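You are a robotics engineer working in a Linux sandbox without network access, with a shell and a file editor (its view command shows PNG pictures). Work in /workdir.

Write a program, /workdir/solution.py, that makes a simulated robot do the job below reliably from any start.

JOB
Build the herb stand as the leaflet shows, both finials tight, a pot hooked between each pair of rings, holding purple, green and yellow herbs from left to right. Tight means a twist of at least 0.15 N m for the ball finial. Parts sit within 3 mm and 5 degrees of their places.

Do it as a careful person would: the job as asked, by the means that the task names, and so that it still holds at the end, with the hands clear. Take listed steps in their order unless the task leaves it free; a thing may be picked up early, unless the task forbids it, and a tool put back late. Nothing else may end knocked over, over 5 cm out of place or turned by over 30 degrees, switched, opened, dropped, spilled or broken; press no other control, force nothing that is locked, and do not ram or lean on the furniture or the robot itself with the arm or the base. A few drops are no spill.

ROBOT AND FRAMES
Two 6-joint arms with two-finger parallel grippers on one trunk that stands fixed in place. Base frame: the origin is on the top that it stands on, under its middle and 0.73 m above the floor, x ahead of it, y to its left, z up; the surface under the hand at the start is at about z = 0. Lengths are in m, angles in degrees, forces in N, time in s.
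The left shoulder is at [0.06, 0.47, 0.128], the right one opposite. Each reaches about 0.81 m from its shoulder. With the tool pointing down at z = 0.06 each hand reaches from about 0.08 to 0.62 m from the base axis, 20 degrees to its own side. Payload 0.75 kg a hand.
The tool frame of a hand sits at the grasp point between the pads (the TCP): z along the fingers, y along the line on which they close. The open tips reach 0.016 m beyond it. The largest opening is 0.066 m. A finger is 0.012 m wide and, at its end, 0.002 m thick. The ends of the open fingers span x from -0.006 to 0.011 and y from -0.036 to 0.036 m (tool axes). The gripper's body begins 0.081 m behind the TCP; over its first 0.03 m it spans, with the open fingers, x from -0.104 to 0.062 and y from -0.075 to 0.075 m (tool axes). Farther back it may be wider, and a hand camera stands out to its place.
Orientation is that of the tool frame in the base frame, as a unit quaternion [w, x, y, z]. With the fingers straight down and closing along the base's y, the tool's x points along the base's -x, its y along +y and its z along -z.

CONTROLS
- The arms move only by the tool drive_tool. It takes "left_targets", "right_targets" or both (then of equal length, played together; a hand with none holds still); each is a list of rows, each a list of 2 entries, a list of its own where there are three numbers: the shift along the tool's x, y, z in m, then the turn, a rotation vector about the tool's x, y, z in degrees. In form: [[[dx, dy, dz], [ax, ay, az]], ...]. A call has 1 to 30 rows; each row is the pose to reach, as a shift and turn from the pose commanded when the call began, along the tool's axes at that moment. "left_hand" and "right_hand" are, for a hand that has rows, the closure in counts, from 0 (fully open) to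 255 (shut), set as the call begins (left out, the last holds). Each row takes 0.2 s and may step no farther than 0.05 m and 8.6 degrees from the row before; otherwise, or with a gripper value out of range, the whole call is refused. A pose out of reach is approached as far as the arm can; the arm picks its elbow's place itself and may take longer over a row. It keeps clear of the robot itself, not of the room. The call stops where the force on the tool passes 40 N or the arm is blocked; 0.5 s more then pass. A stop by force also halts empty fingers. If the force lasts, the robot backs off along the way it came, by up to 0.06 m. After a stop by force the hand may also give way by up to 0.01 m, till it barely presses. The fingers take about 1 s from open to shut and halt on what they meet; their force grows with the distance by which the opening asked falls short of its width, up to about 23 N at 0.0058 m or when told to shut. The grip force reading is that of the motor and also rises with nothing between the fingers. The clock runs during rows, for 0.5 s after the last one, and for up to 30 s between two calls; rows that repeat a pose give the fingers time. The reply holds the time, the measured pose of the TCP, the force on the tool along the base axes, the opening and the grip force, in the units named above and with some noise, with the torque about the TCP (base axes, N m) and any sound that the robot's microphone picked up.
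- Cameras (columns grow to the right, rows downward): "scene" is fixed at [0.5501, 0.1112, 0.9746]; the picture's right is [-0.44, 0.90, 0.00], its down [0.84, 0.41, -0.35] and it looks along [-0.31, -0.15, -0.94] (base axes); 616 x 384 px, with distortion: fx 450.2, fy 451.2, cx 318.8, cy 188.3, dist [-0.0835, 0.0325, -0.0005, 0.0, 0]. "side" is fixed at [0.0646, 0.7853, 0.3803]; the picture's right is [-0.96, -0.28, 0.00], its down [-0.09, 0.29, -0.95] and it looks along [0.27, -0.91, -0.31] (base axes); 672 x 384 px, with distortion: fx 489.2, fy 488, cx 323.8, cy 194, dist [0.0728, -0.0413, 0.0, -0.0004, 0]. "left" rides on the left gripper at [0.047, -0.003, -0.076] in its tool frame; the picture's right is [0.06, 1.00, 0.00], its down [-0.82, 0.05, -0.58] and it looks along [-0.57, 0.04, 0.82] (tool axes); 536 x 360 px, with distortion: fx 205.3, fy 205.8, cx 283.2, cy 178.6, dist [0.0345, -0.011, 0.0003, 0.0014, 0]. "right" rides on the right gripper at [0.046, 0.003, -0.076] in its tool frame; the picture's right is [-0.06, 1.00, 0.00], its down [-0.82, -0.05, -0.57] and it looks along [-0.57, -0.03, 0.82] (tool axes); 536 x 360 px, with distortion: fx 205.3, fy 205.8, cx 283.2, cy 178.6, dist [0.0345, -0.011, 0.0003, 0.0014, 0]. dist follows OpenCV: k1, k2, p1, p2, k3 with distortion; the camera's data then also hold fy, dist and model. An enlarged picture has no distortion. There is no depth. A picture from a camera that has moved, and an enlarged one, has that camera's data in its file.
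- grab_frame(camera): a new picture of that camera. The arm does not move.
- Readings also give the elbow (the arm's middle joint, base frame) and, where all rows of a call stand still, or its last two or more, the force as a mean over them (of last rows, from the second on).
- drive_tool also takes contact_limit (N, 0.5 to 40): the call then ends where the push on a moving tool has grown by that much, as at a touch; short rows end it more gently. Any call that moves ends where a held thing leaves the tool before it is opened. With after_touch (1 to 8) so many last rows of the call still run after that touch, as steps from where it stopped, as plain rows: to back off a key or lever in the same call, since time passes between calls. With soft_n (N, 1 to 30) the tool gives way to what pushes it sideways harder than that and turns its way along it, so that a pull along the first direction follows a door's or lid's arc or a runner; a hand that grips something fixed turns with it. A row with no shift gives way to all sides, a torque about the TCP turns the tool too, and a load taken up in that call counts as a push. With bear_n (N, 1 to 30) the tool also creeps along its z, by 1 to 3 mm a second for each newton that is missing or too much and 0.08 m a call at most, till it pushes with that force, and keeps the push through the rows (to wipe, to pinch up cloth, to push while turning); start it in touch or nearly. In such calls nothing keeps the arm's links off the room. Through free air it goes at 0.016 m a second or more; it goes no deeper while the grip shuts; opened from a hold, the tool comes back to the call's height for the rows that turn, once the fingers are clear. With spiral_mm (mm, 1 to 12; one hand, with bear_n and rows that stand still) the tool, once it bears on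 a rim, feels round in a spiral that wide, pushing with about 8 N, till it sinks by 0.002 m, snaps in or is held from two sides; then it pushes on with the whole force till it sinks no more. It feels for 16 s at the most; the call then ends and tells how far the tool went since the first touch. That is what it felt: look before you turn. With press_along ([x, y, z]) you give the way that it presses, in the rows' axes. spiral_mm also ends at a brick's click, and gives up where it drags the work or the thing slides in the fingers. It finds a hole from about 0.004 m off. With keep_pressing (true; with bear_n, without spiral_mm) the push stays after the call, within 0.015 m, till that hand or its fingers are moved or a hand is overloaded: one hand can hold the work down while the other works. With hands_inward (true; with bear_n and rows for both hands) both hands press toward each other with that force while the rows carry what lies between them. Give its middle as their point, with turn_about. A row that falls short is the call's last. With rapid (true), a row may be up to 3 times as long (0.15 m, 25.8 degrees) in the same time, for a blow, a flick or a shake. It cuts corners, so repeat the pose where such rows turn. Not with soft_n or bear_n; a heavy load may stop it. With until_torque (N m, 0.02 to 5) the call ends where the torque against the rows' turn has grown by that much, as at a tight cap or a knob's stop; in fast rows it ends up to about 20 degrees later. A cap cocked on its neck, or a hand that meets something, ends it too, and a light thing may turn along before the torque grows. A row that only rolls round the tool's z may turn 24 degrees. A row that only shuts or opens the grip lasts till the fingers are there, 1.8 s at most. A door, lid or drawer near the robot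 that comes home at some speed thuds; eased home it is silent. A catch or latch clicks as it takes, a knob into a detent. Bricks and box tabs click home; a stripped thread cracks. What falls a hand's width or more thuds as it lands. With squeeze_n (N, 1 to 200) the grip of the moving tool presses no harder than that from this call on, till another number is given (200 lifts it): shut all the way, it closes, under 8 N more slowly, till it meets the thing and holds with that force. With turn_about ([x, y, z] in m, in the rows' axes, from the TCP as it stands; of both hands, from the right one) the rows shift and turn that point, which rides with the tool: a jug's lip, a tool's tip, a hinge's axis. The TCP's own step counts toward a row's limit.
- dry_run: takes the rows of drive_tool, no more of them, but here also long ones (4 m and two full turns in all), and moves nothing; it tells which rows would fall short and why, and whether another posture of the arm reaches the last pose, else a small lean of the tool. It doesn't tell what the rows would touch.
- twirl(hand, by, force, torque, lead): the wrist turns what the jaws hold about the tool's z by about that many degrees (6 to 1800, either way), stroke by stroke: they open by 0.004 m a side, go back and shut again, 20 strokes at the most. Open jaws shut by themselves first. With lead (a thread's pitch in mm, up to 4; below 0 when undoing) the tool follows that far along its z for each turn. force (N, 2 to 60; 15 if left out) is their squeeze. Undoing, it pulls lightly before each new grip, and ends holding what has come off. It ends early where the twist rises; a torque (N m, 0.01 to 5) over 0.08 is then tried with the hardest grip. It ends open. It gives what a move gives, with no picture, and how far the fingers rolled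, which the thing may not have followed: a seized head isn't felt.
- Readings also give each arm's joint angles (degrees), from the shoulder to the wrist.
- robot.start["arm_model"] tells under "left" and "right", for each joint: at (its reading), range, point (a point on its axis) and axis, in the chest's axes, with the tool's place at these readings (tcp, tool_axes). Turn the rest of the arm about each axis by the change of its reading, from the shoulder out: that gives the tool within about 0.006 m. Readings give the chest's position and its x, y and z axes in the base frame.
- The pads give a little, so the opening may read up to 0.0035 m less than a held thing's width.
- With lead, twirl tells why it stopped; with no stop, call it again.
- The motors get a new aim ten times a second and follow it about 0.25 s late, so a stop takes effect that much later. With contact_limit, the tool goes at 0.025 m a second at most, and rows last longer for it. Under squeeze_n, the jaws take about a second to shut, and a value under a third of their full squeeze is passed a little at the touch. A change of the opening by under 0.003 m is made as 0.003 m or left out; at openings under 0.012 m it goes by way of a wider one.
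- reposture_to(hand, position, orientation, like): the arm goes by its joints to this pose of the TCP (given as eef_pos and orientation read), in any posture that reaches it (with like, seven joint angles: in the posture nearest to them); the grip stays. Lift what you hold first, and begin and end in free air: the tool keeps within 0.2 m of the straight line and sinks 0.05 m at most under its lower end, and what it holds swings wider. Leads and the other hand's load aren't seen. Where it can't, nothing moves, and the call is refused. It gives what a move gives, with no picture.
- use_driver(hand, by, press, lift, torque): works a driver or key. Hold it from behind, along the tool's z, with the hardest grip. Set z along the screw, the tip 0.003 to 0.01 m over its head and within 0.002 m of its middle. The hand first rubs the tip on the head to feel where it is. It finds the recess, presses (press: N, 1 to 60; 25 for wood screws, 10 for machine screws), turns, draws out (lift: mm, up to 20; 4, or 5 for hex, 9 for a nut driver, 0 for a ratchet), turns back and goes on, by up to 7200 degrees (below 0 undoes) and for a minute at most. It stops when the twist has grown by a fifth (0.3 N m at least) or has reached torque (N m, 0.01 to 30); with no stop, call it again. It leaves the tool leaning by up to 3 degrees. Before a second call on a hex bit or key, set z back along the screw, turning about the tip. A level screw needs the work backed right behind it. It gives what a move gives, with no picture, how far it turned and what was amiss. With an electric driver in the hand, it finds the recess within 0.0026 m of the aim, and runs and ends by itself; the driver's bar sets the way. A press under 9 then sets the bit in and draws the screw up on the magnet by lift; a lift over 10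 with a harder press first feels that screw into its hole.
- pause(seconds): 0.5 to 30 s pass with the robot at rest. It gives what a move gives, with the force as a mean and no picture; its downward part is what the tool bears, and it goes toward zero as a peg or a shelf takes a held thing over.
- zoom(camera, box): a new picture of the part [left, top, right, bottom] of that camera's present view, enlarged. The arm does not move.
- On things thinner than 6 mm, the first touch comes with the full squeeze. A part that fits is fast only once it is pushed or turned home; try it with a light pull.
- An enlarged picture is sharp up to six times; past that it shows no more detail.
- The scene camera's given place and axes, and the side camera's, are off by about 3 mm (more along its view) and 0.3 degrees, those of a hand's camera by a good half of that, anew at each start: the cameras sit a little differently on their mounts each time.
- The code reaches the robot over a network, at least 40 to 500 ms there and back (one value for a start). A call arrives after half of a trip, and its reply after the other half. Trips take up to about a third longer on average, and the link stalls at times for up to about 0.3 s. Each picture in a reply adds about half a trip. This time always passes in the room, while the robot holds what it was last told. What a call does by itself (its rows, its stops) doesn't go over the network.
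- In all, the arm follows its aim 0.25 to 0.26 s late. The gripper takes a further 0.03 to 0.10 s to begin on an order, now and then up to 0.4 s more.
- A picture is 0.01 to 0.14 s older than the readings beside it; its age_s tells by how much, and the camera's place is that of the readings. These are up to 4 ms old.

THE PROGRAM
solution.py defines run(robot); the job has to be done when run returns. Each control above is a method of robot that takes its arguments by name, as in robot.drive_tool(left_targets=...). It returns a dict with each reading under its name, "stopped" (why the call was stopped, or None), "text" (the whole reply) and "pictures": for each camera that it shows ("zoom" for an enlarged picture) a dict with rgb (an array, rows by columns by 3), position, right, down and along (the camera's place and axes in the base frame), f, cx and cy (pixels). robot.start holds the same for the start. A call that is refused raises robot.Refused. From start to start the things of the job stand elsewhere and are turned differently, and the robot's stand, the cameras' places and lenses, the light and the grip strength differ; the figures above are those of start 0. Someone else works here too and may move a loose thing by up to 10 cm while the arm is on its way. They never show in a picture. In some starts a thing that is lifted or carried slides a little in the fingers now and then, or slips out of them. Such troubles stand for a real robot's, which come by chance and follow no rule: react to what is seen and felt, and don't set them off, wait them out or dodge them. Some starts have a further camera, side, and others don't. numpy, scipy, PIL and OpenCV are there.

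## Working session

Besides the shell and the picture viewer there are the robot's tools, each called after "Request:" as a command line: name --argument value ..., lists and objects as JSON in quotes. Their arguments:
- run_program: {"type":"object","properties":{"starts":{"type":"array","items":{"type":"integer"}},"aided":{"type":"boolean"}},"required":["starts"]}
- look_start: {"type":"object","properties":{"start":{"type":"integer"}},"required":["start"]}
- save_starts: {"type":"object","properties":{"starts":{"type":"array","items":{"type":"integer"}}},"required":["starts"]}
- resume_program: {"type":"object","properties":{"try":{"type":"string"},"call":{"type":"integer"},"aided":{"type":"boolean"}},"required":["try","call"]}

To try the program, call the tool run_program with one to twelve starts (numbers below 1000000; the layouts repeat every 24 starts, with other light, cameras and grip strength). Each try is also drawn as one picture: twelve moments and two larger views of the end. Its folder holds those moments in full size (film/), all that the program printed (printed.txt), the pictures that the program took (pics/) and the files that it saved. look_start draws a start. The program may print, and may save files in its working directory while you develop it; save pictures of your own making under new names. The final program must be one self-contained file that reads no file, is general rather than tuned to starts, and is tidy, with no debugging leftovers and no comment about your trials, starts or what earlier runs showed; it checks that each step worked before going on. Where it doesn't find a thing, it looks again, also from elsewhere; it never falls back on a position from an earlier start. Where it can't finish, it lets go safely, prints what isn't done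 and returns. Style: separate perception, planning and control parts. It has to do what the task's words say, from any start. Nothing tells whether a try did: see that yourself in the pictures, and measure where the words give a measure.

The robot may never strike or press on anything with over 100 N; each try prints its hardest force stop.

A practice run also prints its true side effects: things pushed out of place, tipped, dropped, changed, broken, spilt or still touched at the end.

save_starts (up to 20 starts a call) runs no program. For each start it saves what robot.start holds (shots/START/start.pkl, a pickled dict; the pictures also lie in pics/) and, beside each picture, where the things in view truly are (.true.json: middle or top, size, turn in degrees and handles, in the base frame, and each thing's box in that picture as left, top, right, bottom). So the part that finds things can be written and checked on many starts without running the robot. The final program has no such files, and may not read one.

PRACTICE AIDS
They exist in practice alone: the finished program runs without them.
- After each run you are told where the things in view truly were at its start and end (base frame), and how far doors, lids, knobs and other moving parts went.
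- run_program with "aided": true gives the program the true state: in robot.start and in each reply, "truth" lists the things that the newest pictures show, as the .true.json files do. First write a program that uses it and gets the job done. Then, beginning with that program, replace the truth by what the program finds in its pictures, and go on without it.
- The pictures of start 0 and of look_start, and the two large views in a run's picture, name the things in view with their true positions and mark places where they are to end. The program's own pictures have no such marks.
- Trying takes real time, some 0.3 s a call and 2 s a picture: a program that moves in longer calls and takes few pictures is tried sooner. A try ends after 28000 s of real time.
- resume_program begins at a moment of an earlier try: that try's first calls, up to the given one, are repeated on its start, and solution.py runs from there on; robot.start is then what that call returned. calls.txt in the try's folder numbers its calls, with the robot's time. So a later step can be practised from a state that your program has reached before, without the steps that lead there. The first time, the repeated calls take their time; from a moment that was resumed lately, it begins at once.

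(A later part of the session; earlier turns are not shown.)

Request:
run_program --starts '[24,25,27,28,29,30,31,32,33,34,35]' --aided true

```text
start 24: the program ran to its end; ended at 1642 s after 1016 calls; force stops 0; side effects: none; picture: runs/027_start24/film.png
truly, at the start (base frame, m): name plate middle [0.425, 0.017, 0.026], turned -90.0 degrees; square post middle [0.39, -0.208, 0.086], turned -90.0 degrees; square rail middle [0.214, 0.017, 0.026], turned -90.0 degrees; hanging pot middle [0.37, 0.321, 0.049], turned -69.0 degrees; round rail middle [0.156, 0.017, 0.024], turned -90.0 degrees; purple lavender bunch middle [0.142, -0.242, 0.06], turned 77.0 degrees; yellow camomile bunch middle [0.403, -0.287, 0.06], turned -136.0 degrees; hanging pot middle [0.261, 0.337, 0.049], turned -90.0 degrees; green basil bunch middle [0.229, -0.338, 0.06], turned -76.0 degrees; square post middle [0.39, 0.242, 0.086], turned -90.0 degrees; hanging pot middle [0.216, 0.242, 0.049], turned -90.0 degrees; ball finial middle [0.316, 0.257, 0.021], turned 81.0 degrees; ball finial middle [0.31, -0.208, 0.027], turned -90.0 degrees; herb stand foot middle [0.31, 0.017, 0.032], turned -90.0 degrees; white work board middle [0.29, 0.017, 0.017], turned -90.0 degrees; leaflet middle [0.59, -0.017, 0.133], turned -90.0 degrees
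truly, at the end (base frame, m): name plate middle [0.271, 0.017, 0.046], turned -90.0 degrees; square post middle [0.334, -0.128, 0.106], turned -3.0 degrees; square rail middle [0.335, 0.017, 0.105], turned -90.0 degrees; hanging pot middle [0.308, 0.02, 0.133], turned -90.0 degrees; round rail middle [0.335, 0.018, 0.166], turned -90.0 degrees; purple lavender bunch middle [0.298, 0.105, 0.148], turned 166.0 degrees; yellow camomile bunch middle [0.297, -0.071, 0.148], turned 178.0 degrees; hanging pot middle [0.308, -0.071, 0.133], turned -90.0 degrees; green basil bunch middle [0.298, 0.021, 0.148], turned 179.0 degrees; square post middle [0.335, 0.162, 0.106], turned 177.0 degrees; hanging pot middle [0.308, 0.107, 0.134], turned -90.0 degrees; ball finial middle [0.334, 0.162, 0.192], turned -155.0 degrees; ball finial middle [0.334, -0.128, 0.192], turned -93.0 degrees

start 25: the program ran to its end; ended at 1452 s after 1025 calls; force stops 12, the hardest at 53 N; side effects: hr herb0 on the floor; picture: runs/027_start25/film.png
truly, at the start (base frame, m): name plate middle [0.375, -0.033, 0.026], turned -90.0 degrees; square post middle [0.34, -0.258, 0.086], turned -90.0 degrees; square rail middle [0.154, -0.06, 0.026], turned 88.0 degrees; hanging pot middle [0.316, 0.281, 0.049], turned 31.0 degrees; round rail middle [0.106, -0.033, 0.024], turned -90.0 degrees; purple lavender bunch middle [0.194, -0.376, 0.06], turned -176.0 degrees; yellow camomile bunch middle [0.334, -0.382, 0.06], turned 61.0 degrees; hanging pot middle [0.211, 0.287, 0.049], turned -90.0 degrees; green basil bunch middle [0.097, -0.297, 0.06], turned -82.0 degrees; square post middle [0.34, 0.192, 0.086], turned -90.0 degrees; hanging pot middle [0.166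, 0.192, 0.049], turned -90.0 degrees; ball finial middle [0.26, 0.192, 0.027], turned -90.0 degrees; ball finial middle [0.26, -0.258, 0.027], turned -90.0 degrees; leaflet middle [0.521, 0.057, 0.133], turned -89.0 degrees; herb stand foot middle [0.26, -0.033, 0.032], turned -90.0 degrees; white work board middle [0.24, -0.033, 0.017], turned -90.0 degrees
truly, at the end (base frame, m): name plate middle [0.2, -0.059, 0.046], turned -92.0 degrees; square post middle [0.259, -0.206, 0.106], turned -2.0 degrees; square rail middle [0.264, -0.061, 0.105], turned 88.0 degrees; hanging pot middle [0.235, -0.058, 0.132], turned -92.0 degrees; round rail middle [0.261, -0.061, 0.166], turned -92.0 degrees; purple lavender bunch middle [-0.374, 0.278, -0.589], turned 42.0 degrees; yellow camomile bunch middle [0.333, -0.382, 0.06], turned 61.0 degrees; hanging pot middle [0.233, -0.146, 0.132], turned -92.0 degrees; green basil bunch middle [0.096, -0.297, 0.06], turned -82.0 degrees; square post middle [0.267, 0.084, 0.106], turned 178.0 degrees; hanging pot middle [0.238, 0.03, 0.133], turned -92.0 degrees; ball finial middle [0.264, 0.084, 0.192], turned -136.0 degrees; ball finial middle [0.256, -0.206, 0.193], turned -91.0 degrees; herb stand foot middle [0.24, -0.06, 0.032], turned -92.0 degrees; white work board middle [0.239, -0.033, 0.017], turned -90.0 degrees

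start 27: the program ran to its end; ended at 1291 s after 845 calls; force stops 1, the hardest at 42 N; side effects: hr herb0 is still touched; hr pot2 is still touched; picture: runs/027_start27/film.png
truly, at the start (base frame, m): name plate middle [0.425, -0.033, 0.026], turned -90.0 degrees; square post middle [0.39, -0.258, 0.086], turned -90.0 degrees; square rail middle [0.214, -0.033, 0.026], turned -90.0 degrees; hanging pot middle [0.376, 0.287, 0.049], turned -90.0 degrees; round rail middle [0.156, -0.033, 0.024], turned -90.0 degrees; purple lavender bunch middle [0.145, -0.354, 0.06], turned -89.0 degrees; yellow camomile bunch middle [0.43, -0.357, 0.06], turned -52.0 degrees; hanging pot middle [0.261, 0.287, 0.049], turned -90.0 degrees; green basil bunch middle [0.137, -0.281, 0.06], turned 159.0 degrees; square post middle [0.39, 0.192, 0.086], turned -90.0 degrees; hanging pot middle [0.216, 0.192, 0.049], turned -90.0 degrees; ball finial middle [0.31, 0.192, 0.027], turned -90.0 degrees; ball finial middle [0.298, -0.275, 0.021], turned -80.0 degrees; herb stand foot middle [0.31, -0.033, 0.032], turned -90.0 degrees; white work board middle [0.29, -0.033, 0.017], turned -90.0 degrees; leaflet middle [0.576, -0.045, 0.133], turned -93.0 degrees
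truly, at the end (base frame, m): name plate middle [0.261, 0.013, 0.046], turned -96.0 degrees; square post middle [0.311, -0.137, 0.112], turned -8.0 degrees; square rail middle [0.326, 0.007, 0.108], turned -96.0 degrees; hanging pot middle [0.291, -0.076, 0.138], turned -96.0 degrees; round rail middle [0.328, 0.009, 0.169], turned -96.0 degrees; purple lavender bunch middle [0.287, 0.07, 0.174], turned 148.0 degrees; yellow camomile bunch middle [0.431, -0.353, 0.06], turned -52.0 degrees; hanging pot middle [0.301, 0.014, 0.137], turned -96.0 degrees; green basil bunch middle [0.138, -0.277, 0.06], turned 159.0 degrees; square post middle [0.341, 0.151, 0.106], turned 171.0 degrees; hanging pot middle [0.31, 0.103, 0.136], turned -96.0 degrees; ball finial middle [0.342, 0.153, 0.192], turned -132.0 degrees; ball finial middle [0.313, -0.136, 0.198], turned -138.0 degrees; herb stand foot middle [0.3, 0.008, 0.032], turned -96.0 degrees; white work board middle [0.291, -0.028, 0.017], turned -90.0 degrees; leaflet middle [0.576, -0.045, 0.133], turned -93.0 degrees

start 28: the program ran to its end; ended at 1365 s after 1121 calls; force stops 0; side effects: none; picture: runs/027_start28/film.png
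truly, at the start (base frame, m): name plate middle [0.425, 0.017, 0.026], turned -90.0 degrees; square post middle [0.39, -0.208, 0.086], turned -90.0 degrees; square rail middle [0.214, 0.017, 0.026], turned -90.0 degrees; hanging pot middle [0.376, 0.337, 0.049], turned -90.0 degrees; round rail middle [0.156, 0.017, 0.024], turned -90.0 degrees; purple lavender bunch middle [0.237, -0.28, 0.06], turned 2.0 degrees; yellow camomile bunch middle [0.397, -0.303, 0.06], turned -90.0 degrees; hanging pot middle [0.248, 0.348, 0.049], turned -147.0 degrees; green basil bunch middle [0.329, -0.337, 0.06], turned 8.0 degrees; square post middle [0.39, 0.242, 0.086], turned -90.0 degrees; hanging pot middle [0.216, 0.242, 0.049], turned -90.0 degrees; ball finial middle [0.31, 0.242, 0.027], turned -90.0 degrees; ball finial middle [0.302, -0.207, 0.022], turned 151.0 degrees; herb stand foot middle [0.31, 0.017, 0.032], turned -90.0 degrees; white work board middle [0.29, 0.017, 0.017], turned -90.0 degrees; leaflet middle [0.572, -0.028, 0.133], turned -93.0 degrees
truly, at the end (base frame, m): name plate middle [0.27, 0.017, 0.046], turned -90.0 degrees; square post middle [0.334, -0.127, 0.106], turned -2.0 degrees; square rail middle [0.335, 0.017, 0.105], turned -90.0 degrees; hanging pot middle [0.307, 0.018, 0.133], turned -90.0 degrees; round rail middle [0.333, 0.017, 0.166], turned 90.0 degrees; purple lavender bunch middle [0.296, 0.106, 0.147], turned 48.0 degrees; yellow camomile bunch middle [0.297, -0.073, 0.147], turned -121.0 degrees; hanging pot middle [0.307, -0.071, 0.133], turned -90.0 degrees; green basil bunch middle [0.295, 0.019, 0.147], turned 6.0 degrees; square post middle [0.334, 0.162, 0.106], turned -92.0 degrees; hanging pot middle [0.307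, 0.106, 0.133], turned -90.0 degrees; ball finial middle [0.333, 0.162, 0.192], turned -124.0 degrees; ball finial middle [0.333, -0.127, 0.192], turned -108.0 degrees

start 29: the program ran to its end; ended at 1190 s after 959 calls; force stops 0; side effects: none; picture: runs/027_start29/film.png
truly, at the start (base frame, m): name plate middle [0.425, 0.017, 0.026], turned -90.0 degrees; square post middle [0.39, -0.208, 0.086], turned -90.0 degrees; square rail middle [0.214, 0.017, 0.026], turned -90.0 degrees; hanging pot middle [0.376, 0.337, 0.049], turned -90.0 degrees; round rail middle [0.156, 0.017, 0.024], turned -90.0 degrees; purple lavender bunch middle [0.305, -0.322, 0.06], turned -172.0 degrees; yellow camomile bunch middle [0.421, -0.314, 0.06], turned -49.0 degrees; hanging pot middle [0.261, 0.337, 0.049], turned -90.0 degrees; green basil bunch middle [0.168, -0.338, 0.06], turned -108.0 degrees; square post middle [0.39, 0.242, 0.086], turned -90.0 degrees; hanging pot middle [0.216, 0.242, 0.049], turned -90.0 degrees; ball finial middle [0.31, 0.242, 0.027], turned -90.0 degrees; ball finial middle [0.31, -0.208, 0.027], turned -90.0 degrees; herb stand foot middle [0.31, 0.017, 0.032], turned -90.0 degrees; white work board middle [0.29, 0.017, 0.017], turned -90.0 degrees; leaflet middle [0.571, 0.032, 0.133], turned -88.0 degrees
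truly, at the end (base frame, m): name plate middle [0.27, 0.017, 0.046], turned -90.0 degrees; square post middle [0.335, -0.128, 0.106], turned -3.0 degrees; square rail middle [0.335, 0.018, 0.105], turned -90.0 degrees; hanging pot middle [0.308, -0.07, 0.133], turned -90.0 degrees; round rail middle [0.335, 0.017, 0.166], turned -90.0 degrees; purple lavender bunch middle [0.299, 0.106, 0.148], turned 158.0 degrees; yellow camomile bunch middle [0.297, -0.069, 0.147], turned -79.0 degrees; hanging pot middle [0.308, 0.018, 0.133], turned -90.0 degrees; green basil bunch middle [0.298, 0.019, 0.148], turned 87.0 degrees; square post middle [0.335, 0.163, 0.106], turned 177.0 degrees; hanging pot middle [0.308, 0.106, 0.133], turned -90.0 degrees; ball finial middle [0.335, 0.163, 0.192], turned -125.0 degrees; ball finial middle [0.335, -0.128, 0.192], turned -80.0 degrees

start 30: the program ran to its end; ended at 1502 s after 1104 calls; force stops 3, the hardest at 58 N; side effects: none; picture: runs/027_start30/film.png
truly, at the start (base frame, m): name plate middle [0.375, -0.033, 0.026], turned -90.0 degrees; square post middle [0.34, -0.258, 0.086], turned -90.0 degrees; square rail middle [0.164, -0.033, 0.026], turned -90.0 degrees; hanging pot middle [0.326, 0.287, 0.049], turned -90.0 degrees; round rail middle [0.106, -0.033, 0.024], turned -90.0 degrees; purple lavender bunch middle [0.494, -0.341, 0.022], turned 82.0 degrees; yellow camomile bunch middle [0.221, -0.487, 0.022], turned -179.0 degrees; hanging pot middle [0.211, 0.287, 0.049], turned -90.0 degrees; green basil bunch middle [0.203, -0.268, 0.06], turned 120.0 degrees; square post middle [0.34, 0.192, 0.086], turned -90.0 degrees; hanging pot middle [0.166, 0.192, 0.049],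 turned -90.0 degrees; ball finial middle [0.26, 0.192, 0.027], turned -90.0 degrees; ball finial middle [0.26, -0.258, 0.027], turned -90.0 degrees; leaflet middle [0.524, 0.02, 0.133], turned -93.0 degrees; herb stand foot middle [0.26, -0.033, 0.032], turned -90.0 degrees; white work board middle [0.24, -0.033, 0.017], turned -90.0 degrees
truly, at the end (base frame, m): name plate middle [0.221, -0.031, 0.046], turned -90.0 degrees; square post middle [0.285, -0.177, 0.106], turned -3.0 degrees; square rail middle [0.285, -0.032, 0.105], turned -90.0 degrees; hanging pot middle [0.258, -0.119, 0.133], turned -90.0 degrees; round rail middle [0.285, -0.032, 0.166], turned -90.0 degrees; purple lavender bunch middle [0.249, 0.058, 0.148], turned 102.0 degrees; yellow camomile bunch middle [0.217, -0.486, 0.022], turned -180.0 degrees; hanging pot middle [0.258, -0.031, 0.133], turned -90.0 degrees; green basil bunch middle [0.249, -0.03, 0.148], turned 45.0 degrees; square post middle [0.285, 0.113, 0.106], turned -93.0 degrees; hanging pot middle [0.258, 0.057, 0.133], turned -90.0 degrees; ball finial middle [0.285, 0.113, 0.192], turned 82.0 degrees; ball finial middle [0.284, -0.177, 0.192], turned 85.0 degrees

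start 31: the program ran to its end; ended at 1646 s after 1010 calls; force stops 0; side effects: none; picture: runs/027_start31/film.png
truly, at the start (base frame, m): name plate middle [0.425, 0.017, 0.026], turned -90.0 degrees; square post middle [0.39, -0.208, 0.086], turned -90.0 degrees; square rail middle [0.214, 0.017, 0.026], turned -90.0 degrees; hanging pot middle [0.374, 0.318, 0.049], turned 25.0 degrees; round rail middle [0.156, 0.017, 0.024], turned -90.0 degrees; purple lavender bunch middle [0.438, -0.283, 0.06], turned 9.0 degrees; yellow camomile bunch middle [0.206, -0.287, 0.06], turned -158.0 degrees; hanging pot middle [0.261, 0.337, 0.049], turned -90.0 degrees; green basil bunch middle [0.035, -0.272, 0.022], turned -85.0 degrees; square post middle [0.39, 0.242, 0.086], turned -90.0 degrees; hanging pot middle [0.216, 0.242, 0.049], turned -90.0 degrees; ball finial middle [0.31, 0.242, 0.027], turned -90.0 degrees; ball finial middle [0.31, -0.208, 0.027], turned -90.0 degrees; herb stand foot middle [0.31, 0.017, 0.032], turned -90.0 degrees; white work board middle [0.29, 0.017, 0.017], turned -90.0 degrees; leaflet middle [0.563, -0.018, 0.133], turned -91.0 degrees
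truly, at the end (base frame, m): name plate middle [0.27, 0.017, 0.046], turned -90.0 degrees; square post middle [0.334, -0.128, 0.106], turned -3.0 degrees; square rail middle [0.335, 0.017, 0.105], turned -90.0 degrees; hanging pot middle [0.307, 0.016, 0.133], turned -90.0 degrees; round rail middle [0.333, 0.017, 0.166], turned -90.0 degrees; purple lavender bunch middle [0.297, 0.108, 0.147], turned -20.0 degrees; yellow camomile bunch middle [0.297, -0.071, 0.147], turned 47.0 degrees; hanging pot middle [0.307, -0.07, 0.133], turned -90.0 degrees; green basil bunch middle [0.297, 0.015, 0.147], turned 141.0 degrees; square post middle [0.334, 0.162, 0.106], turned 177.0 degrees; hanging pot middle [0.307, 0.106, 0.133], turned -90.0 degrees; ball finial middle [0.333, 0.162, 0.192], turned -126.0 degrees; ball finial middle [0.333, -0.128, 0.192], turned -90.0 degrees

start 32: the program ran to its end; ended at 1102 s after 671 calls; force stops 0; side effects: none; picture: runs/027_start32/film.png
truly, at the start (base frame, m): name plate middle [0.475, 0.017, 0.026], turned -90.0 degrees; square post middle [0.44, -0.208, 0.086], turned -90.0 degrees; square rail middle [0.264, 0.017, 0.026], turned -90.0 degrees; hanging pot middle [0.426, 0.337, 0.049], turned -90.0 degrees; round rail middle [0.206, 0.017, 0.024], turned -90.0 degrees; purple lavender bunch middle [0.474, -0.287, 0.06], turned 179.0 degrees; yellow camomile bunch middle [0.462, -0.425, 0.022], turned -175.0 degrees; hanging pot middle [0.298, 0.326, 0.049], turned 88.0 degrees; green basil bunch middle [0.28, -0.314, 0.06], turned -170.0 degrees; square post middle [0.44, 0.242, 0.086], turned -90.0 degrees; hanging pot middle [0.266, 0.242, 0.049], turned -90.0 degrees; ball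 finial middle [0.36, 0.242, 0.027], turned -90.0 degrees; ball finial middle [0.36, -0.208, 0.027], turned -90.0 degrees; herb stand foot middle [0.36, 0.017, 0.032], turned -90.0 degrees; white work board middle [0.34, 0.017, 0.017], turned -90.0 degrees; leaflet middle [0.623, -0.066, 0.133], turned -93.0 degrees
truly, at the end (base frame, m): name plate middle [0.32, 0.016, 0.046], turned -90.0 degrees; square post middle [0.385, -0.128, 0.106], turned 0.0 degrees; square rail middle [0.385, 0.017, 0.105], turned -90.0 degrees; hanging pot middle [0.426, 0.337, 0.049], turned -90.0 degrees; round rail middle [0.385, 0.017, 0.166], turned 90.0 degrees; purple lavender bunch middle [0.474, -0.287, 0.06], turned 179.0 degrees; yellow camomile bunch middle [0.462, -0.425, 0.022], turned -175.0 degrees; hanging pot middle [0.298, 0.326, 0.049], turned 88.0 degrees; green basil bunch middle [0.28, -0.314, 0.06], turned -170.0 degrees; square post middle [0.385, 0.162, 0.106], turned -93.0 degrees; hanging pot middle [0.266, 0.242, 0.049], turned -90.0 degrees; ball finial middle [0.385, 0.162, 0.192], turned -125.0 degrees; ball finial middle [0.385, -0.127, 0.2], turned -75.0 degrees; herb stand foot middle [0.36, 0.017, 0.032], turned -90.0 degrees; white work board middle [0.34, 0.017, 0.017], turned -90.0 degrees; leaflet middle [0.623, -0.066, 0.133], turned -93.0 degrees

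start 33: the program ran to its end; ended at 1389 s after 1080 calls; force stops 1, the hardest at 40 N; side effects: hr herb0 is still touched; picture: runs/027_start33/film.png
truly, at the start (base frame, m): name plate middle [0.375, 0.017, 0.026], turned -90.0 degrees; square post middle [0.34, -0.208, 0.086], turned -90.0 degrees; square rail middle [0.164, 0.017, 0.026], turned -90.0 degrees; hanging pot middle [0.304, 0.337, 0.049], turned -172.0 degrees; round rail middle [0.106, 0.017, 0.024], turned -90.0 degrees; purple lavender bunch middle [0.122, -0.34, 0.06], turned 59.0 degrees; yellow camomile bunch middle [0.268, -0.341, 0.06], turned -126.0 degrees; hanging pot middle [0.211, 0.337, 0.049], turned -90.0 degrees; green basil bunch middle [0.109, -0.245, 0.06], turned 45.0 degrees; square post middle [0.34, 0.242, 0.086], turned -90.0 degrees; hanging pot middle [0.166, 0.242, 0.049], turned -90.0 degrees; ball finial middle [0.26, 0.242, 0.027], turned -90.0 degrees; ball finial middle [0.253, -0.22, 0.021], turned 12.0 degrees; herb stand foot middle [0.26, 0.017, 0.032], turned -90.0 degrees; white work board middle [0.24, 0.017, 0.017], turned -90.0 degrees; leaflet middle [0.512, 0.029, 0.133], turned -89.0 degrees
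truly, at the end (base frame, m): name plate middle [0.22, 0.016, 0.046], turned -90.0 degrees; square post middle [0.284, -0.128, 0.106], turned -2.0 degrees; square rail middle [0.284, 0.017, 0.105], turned -90.0 degrees; hanging pot middle [0.257, -0.07, 0.133], turned -90.0 degrees; round rail middle [0.283, 0.017, 0.166], turned -90.0 degrees; purple lavender bunch middle [0.127, -0.332, 0.25], turned -111.0 degrees; yellow camomile bunch middle [0.268, -0.341, 0.06], turned -126.0 degrees; hanging pot middle [0.257, 0.018, 0.133], turned -90.0 degrees; green basil bunch middle [0.109, -0.245, 0.06], turned 45.0 degrees; square post middle [0.284, 0.161, 0.106], turned 178.0 degrees; hanging pot middle [0.257, 0.105, 0.134], turned -90.0 degrees; ball finial middle [0.283, 0.161, 0.192], turned -124.0 degrees; ball finial middle [0.283, -0.128, 0.192], turned 166.0 degrees; herb stand foot middle [0.26, 0.017, 0.032], turned -90.0 degrees; white work board middle [0.24, 0.017, 0.017], turned -90.0 degrees

start 34: the program ran to its end; ended at 1679 s after 952 calls; force stops 0; side effects: none; picture: runs/027_start34/film.png
truly, at the start (base frame, m): name plate middle [0.425, 0.017, 0.026], turned -90.0 degrees; square post middle [0.39, -0.208, 0.086], turned -90.0 degrees; square rail middle [0.214, 0.017, 0.026], turned -90.0 degrees; hanging pot middle [0.376, 0.337, 0.049], turned -90.0 degrees; round rail middle [0.156, 0.017, 0.024], turned -90.0 degrees; purple lavender bunch middle [0.184, -0.231, 0.06], turned -101.0 degrees; yellow camomile bunch middle [0.166, -0.315, 0.06], turned 138.0 degrees; hanging pot middle [0.277, 0.348, 0.049], turned -178.0 degrees; green basil bunch middle [0.44, -0.294, 0.06], turned -128.0 degrees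; square post middle [0.39, 0.242, 0.086], turned -90.0 degrees; hanging pot middle [0.216, 0.242, 0.049], turned -90.0 degrees; ball finial middle [0.31, 0.242, 0.027], turned -90.0 degrees; ball finial middle [0.31, -0.208, 0.027], turned -90.0 degrees; herb stand foot middle [0.31, 0.017, 0.032], turned -90.0 degrees; white work board middle [0.29, 0.017, 0.017], turned -90.0 degrees; leaflet middle [0.565, -0.031, 0.133], turned -90.0 degrees
truly, at the end (base frame, m): name plate middle [0.27, 0.017, 0.046], turned -90.0 degrees; square post middle [0.335, -0.128, 0.106], turned -3.0 degrees; square rail middle [0.335, 0.017, 0.105], turned -90.0 degrees; hanging pot middle [0.308, 0.015, 0.133], turned -90.0 degrees; round rail middle [0.334, 0.016, 0.166], turned -90.0 degrees; purple lavender bunch middle [0.298, 0.103, 0.147], turned -13.0 degrees; yellow camomile bunch middle [0.298, -0.071, 0.147], turned 4.0 degrees; hanging pot middle [0.308, -0.072, 0.133], turned -90.0 degrees; green basil bunch middle [0.298, 0.015, 0.147], turned -130.0 degrees; square post middle [0.335, 0.162, 0.106], turned 177.0 degrees; hanging pot middle [0.308, 0.103, 0.133], turned -90.0 degrees; ball finial middle [0.334, 0.162, 0.192], turned -137.0 degrees; ball finial middle [0.334, -0.128, 0.192], turned 98.0 degrees

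start 35: the program ran to its end; ended at 1544 s after 1115 calls; force stops 0; side effects: none; picture: runs/027_start35/film.png
truly, at the start (base frame, m): name plate middle [0.375, 0.017, 0.026], turned -90.0 degrees; square post middle [0.34, -0.208, 0.086], turned -90.0 degrees; square rail middle [0.164, 0.017, 0.026], turned -90.0 degrees; hanging pot middle [0.326, 0.337, 0.049], turned -90.0 degrees; round rail middle [0.106, 0.017, 0.024], turned -90.0 degrees; purple lavender bunch middle [0.253, -0.43, 0.022], turned -159.0 degrees; yellow camomile bunch middle [0.282, -0.284, 0.06], turned 50.0 degrees; hanging pot middle [0.211, 0.337, 0.049], turned -90.0 degrees; green basil bunch middle [0.116, -0.26, 0.06], turned 71.0 degrees; square post middle [0.34, 0.242, 0.086], turned -90.0 degrees; hanging pot middle [0.166, 0.242, 0.049], turned -90.0 degrees; ball finial middle [0.273, 0.25, 0.022], turned 113.0 degrees; ball finial middle [0.26, -0.208, 0.027], turned -90.0 degrees; herb stand foot middle [0.26, 0.017, 0.032], turned -90.0 degrees; leaflet middle [0.538, 0.073, 0.133], turned -90.0 degrees; white work board middle [0.24, 0.017, 0.017], turned -90.0 degrees
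truly, at the end (base frame, m): name plate middle [0.22, 0.017, 0.046], turned -90.0 degrees; square post middle [0.284, -0.128, 0.106], turned -3.0 degrees; square rail middle [0.285, 0.017, 0.105], turned -90.0 degrees; hanging pot middle [0.258, -0.07, 0.134], turned -90.0 degrees; round rail middle [0.285, 0.017, 0.166], turned -90.0 degrees; purple lavender bunch middle [0.248, 0.106, 0.148], turned -19.0 degrees; yellow camomile bunch middle [0.247, -0.07, 0.148], turned 5.0 degrees; hanging pot middle [0.258, 0.018, 0.134], turned -90.0 degrees; green basil bunch middle [0.245, 0.018, 0.148], turned -109.0 degrees; square post middle [0.285, 0.162, 0.106], turned 177.0 degrees; hanging pot middle [0.258, 0.105, 0.134], turned -90.0 degrees; ball finial middle [0.284, 0.162, 0.192], turned -121.0 degrees; ball finial middle [0.284, -0.128, 0.192], turned -153.0 degrees
```

```bash
cd /workdir && ls && wc -l src/* dev/harness.py && cat dev/brief.sh dev/show.sh && dev/brief.sh 027_start25 027_start27 | cut -c1-220 | head -150
```

```text
build.sh
dev
ed.py
m.png
mont.py
pics
runs
shots
solution.py
src
src_c4
src_c5
src_c6
src_old
start0
v
   101 src/a_basics.py
   231 src/b_solids.py
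    66 src/c_kin.py
   244 src/d_world.py
   276 src/e_fit.py
   335 src/f_eyes.py
   355 src/g_plan.py
   193 src/h_ctrl.py
   127 src/i_job.py
   481 src/j_job.py
   149 dev/harness.py
  2558 total
#!/bin/bash
# brief.sh RUN... : only troubles
for r in "$@"; do echo "##### $r"; grep -av '^   \|^ROUTE.*direct\|^anchor\|^  File\|^    ' /workdir/runs/$r/dev.txt | sed 's/ at call / @/; s/=== step /#/' | awk '{ if ($0==p) c++; else { if (c) printf("(x%d) ", c+1); c=0; if ($0 ~ /^#/) printf("%s %s | ", $1, $(NF-2)); else printf("\n%s\n", substr($0,1,'${W:-150}')); p=$0 } } END {print ""}' | grep -av '^$'; grep -a 'drive_tool:' /workdir/runs/$r/dev.txt | cut -c1-130 | grep -av "torque" | head -${N:-6}; done
#!/bin/bash
# show.sh RUN [from-pattern] [to-pattern] : compact log
sed -n "/${2:-.}/,\$p" /workdir/runs/$1/dev.txt | sed "/${3:-@@@}/,\$d" | grep -av '^ *File\|^ *[~^]\|^left_\|^right_\|^chest\|^t:\|^left j\|^right j\|^$\|^fingers rolled\|^strokes\|^stopped' | sed 's/  */ /g; s/\[ /[/g; s/np.float64//g; s/ look / /; s/marks/m/; s/square /sq/g; s/round /r/g' | cut -c1-${W:-170}
##### 027_start25
#1 @40 | #2 @96 | #3 @165 | #4 @252 | #5 @345 | #6 @447 | #7 @556 | 
SEARCH [565] {'pot': 1}
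#8 @681 | #9 @754 | #10 @805 | 
ROUTE pot at [212. 285.  47.] tilt 3 spare 1.0: ('left', 72, 2.0, 'via [131. -34.   8.] tilt 0')
ROUTE pot at [211. 285.  50.] tilt 2 spare 1.0: ('left', 72, 2.0, 'via [131. -34.   8.] tilt 0')
#11 @904 | 
purple herb: the purple herb is not to be seen in the right hand
(x2) 
ROUTE purple herb held [227.  55. 252.] tilt 1 spare 1.0: ('right', 4, 2.6, 'via [141. -34.   8.] tilt 0')
purple herb: the right arm was stopped: stopped in row 7 (right hand): the force on the tool passed its limit at 40 N (the readings are from after the
purple herb: the right arm was stopped: stopped in row 6 (right hand): the force on the tool passed its limit at 50 N (the readings are from after the
purple herb: the right arm was stopped: stopped in row 4 (right hand): the force on the tool passed its limit at 45 N (the readings are from after the
purple herb: the right arm was stopped: stopped in row 4 (right hand): the force on the tool passed its limit at 53 N (the readings are from after the
purple herb: the right arm was stopped: stopped in row 4 (right hand): the force on the tool passed its limit at 52 N (the readings are from after the
purple herb: the right arm was stopped: stopped in row 4 (right hand): the force on the tool passed its limit at 49 N (the readings are from after the
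purple herb: the right arm was stopped: stopped in row 4 (right hand): the force on the tool passed its limit at 48 N (the readings are from after the
purple herb: the right arm was stopped: stopped in row 4 (right hand): the force on the tool passed its limit at 51 N (the readings are from after the
(x4) 
purple herb: a move of the right arm was refused: row 19 steps farther than a row can; nothing moved
purple herb: a move of the right arm was refused: row 23 steps farther than a row can; nothing moved
(x2) 
STOPPED the purple herb could not be fitted
the right arm was stopped: stopped in row 3 (right hand): the force on the tool passed its limit at 43 N (the readings are from after the stop); the c
Traceback (most recent call last):
AttributeError: 'NoneType' object has no attribute 'grasp'
calls 1022 t 1451.8 real 3015 {'drive_tool': 1879, 'grab_frame': 294, 'zoom': 548}
   [973] drive_tool: stops so far: 1, the hardest at 40 N | stopped in row 7 (right hand): the force on the tool passed its limit 
   [974] drive_tool: stops so far: 2, the hardest at 50 N | stopped in row 6 (right hand): the force on the tool passed its limit 
   [975] drive_tool: stops so far: 3, the hardest at 50 N | stopped in row 4 (right hand): the force on the tool passed its limit 
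   [976] drive_tool: stops so far: 4, the hardest at 53 N | stopped in row 4 (right hand): the force on the tool passed its limit 
   [977] drive_tool: stops so far: 5, the hardest at 53 N | stopped in row 4 (right hand): the force on the tool passed its limit 
   [978] drive_tool: stops so far: 6, the hardest at 53 N | stopped in row 4 (right hand): the force on the tool passed its limit 
##### 027_start27
#1 @32 | #2 @89 | #3 @152 | #4 @257 | #5 @335 | #6 @397 | #7 @498 | 
ROUTE finial at [ 298. -269.   21.] tilt 87 spare 1.0: ('right', 12, 7.9, 'via [203. -12.  21.] tilt 87')
ROUTE finial at [190. -23.  21.] tilt 87 spare 1.0: ('right', 3, 4.9, 'via [190. -25.   8.] tilt 0')
#8 @677 | #9 @724 | #10 @770 | #11 @816 | 
purple herb: the right arm was stopped: stopped in row 3 (right hand): the force on the tool passed its limit at 42 N (the readings are from after the
purple herb: the right arm has no clear way
(x15) 
STOPPED the purple herb could not be fitted
there is no place to set the purple herb down
(x3) 
UNDONE ('purple herb', 'green herb', 'yellow herb')
calls 845 t 1290.5 real 2836 {'drive_tool': 1756, 'grab_frame': 305, 'zoom': 513}
   [845] drive_tool: stops so far: 1, the hardest at 42 N | stopped in row 3 (right hand): the force on the tool passed its limit 
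```

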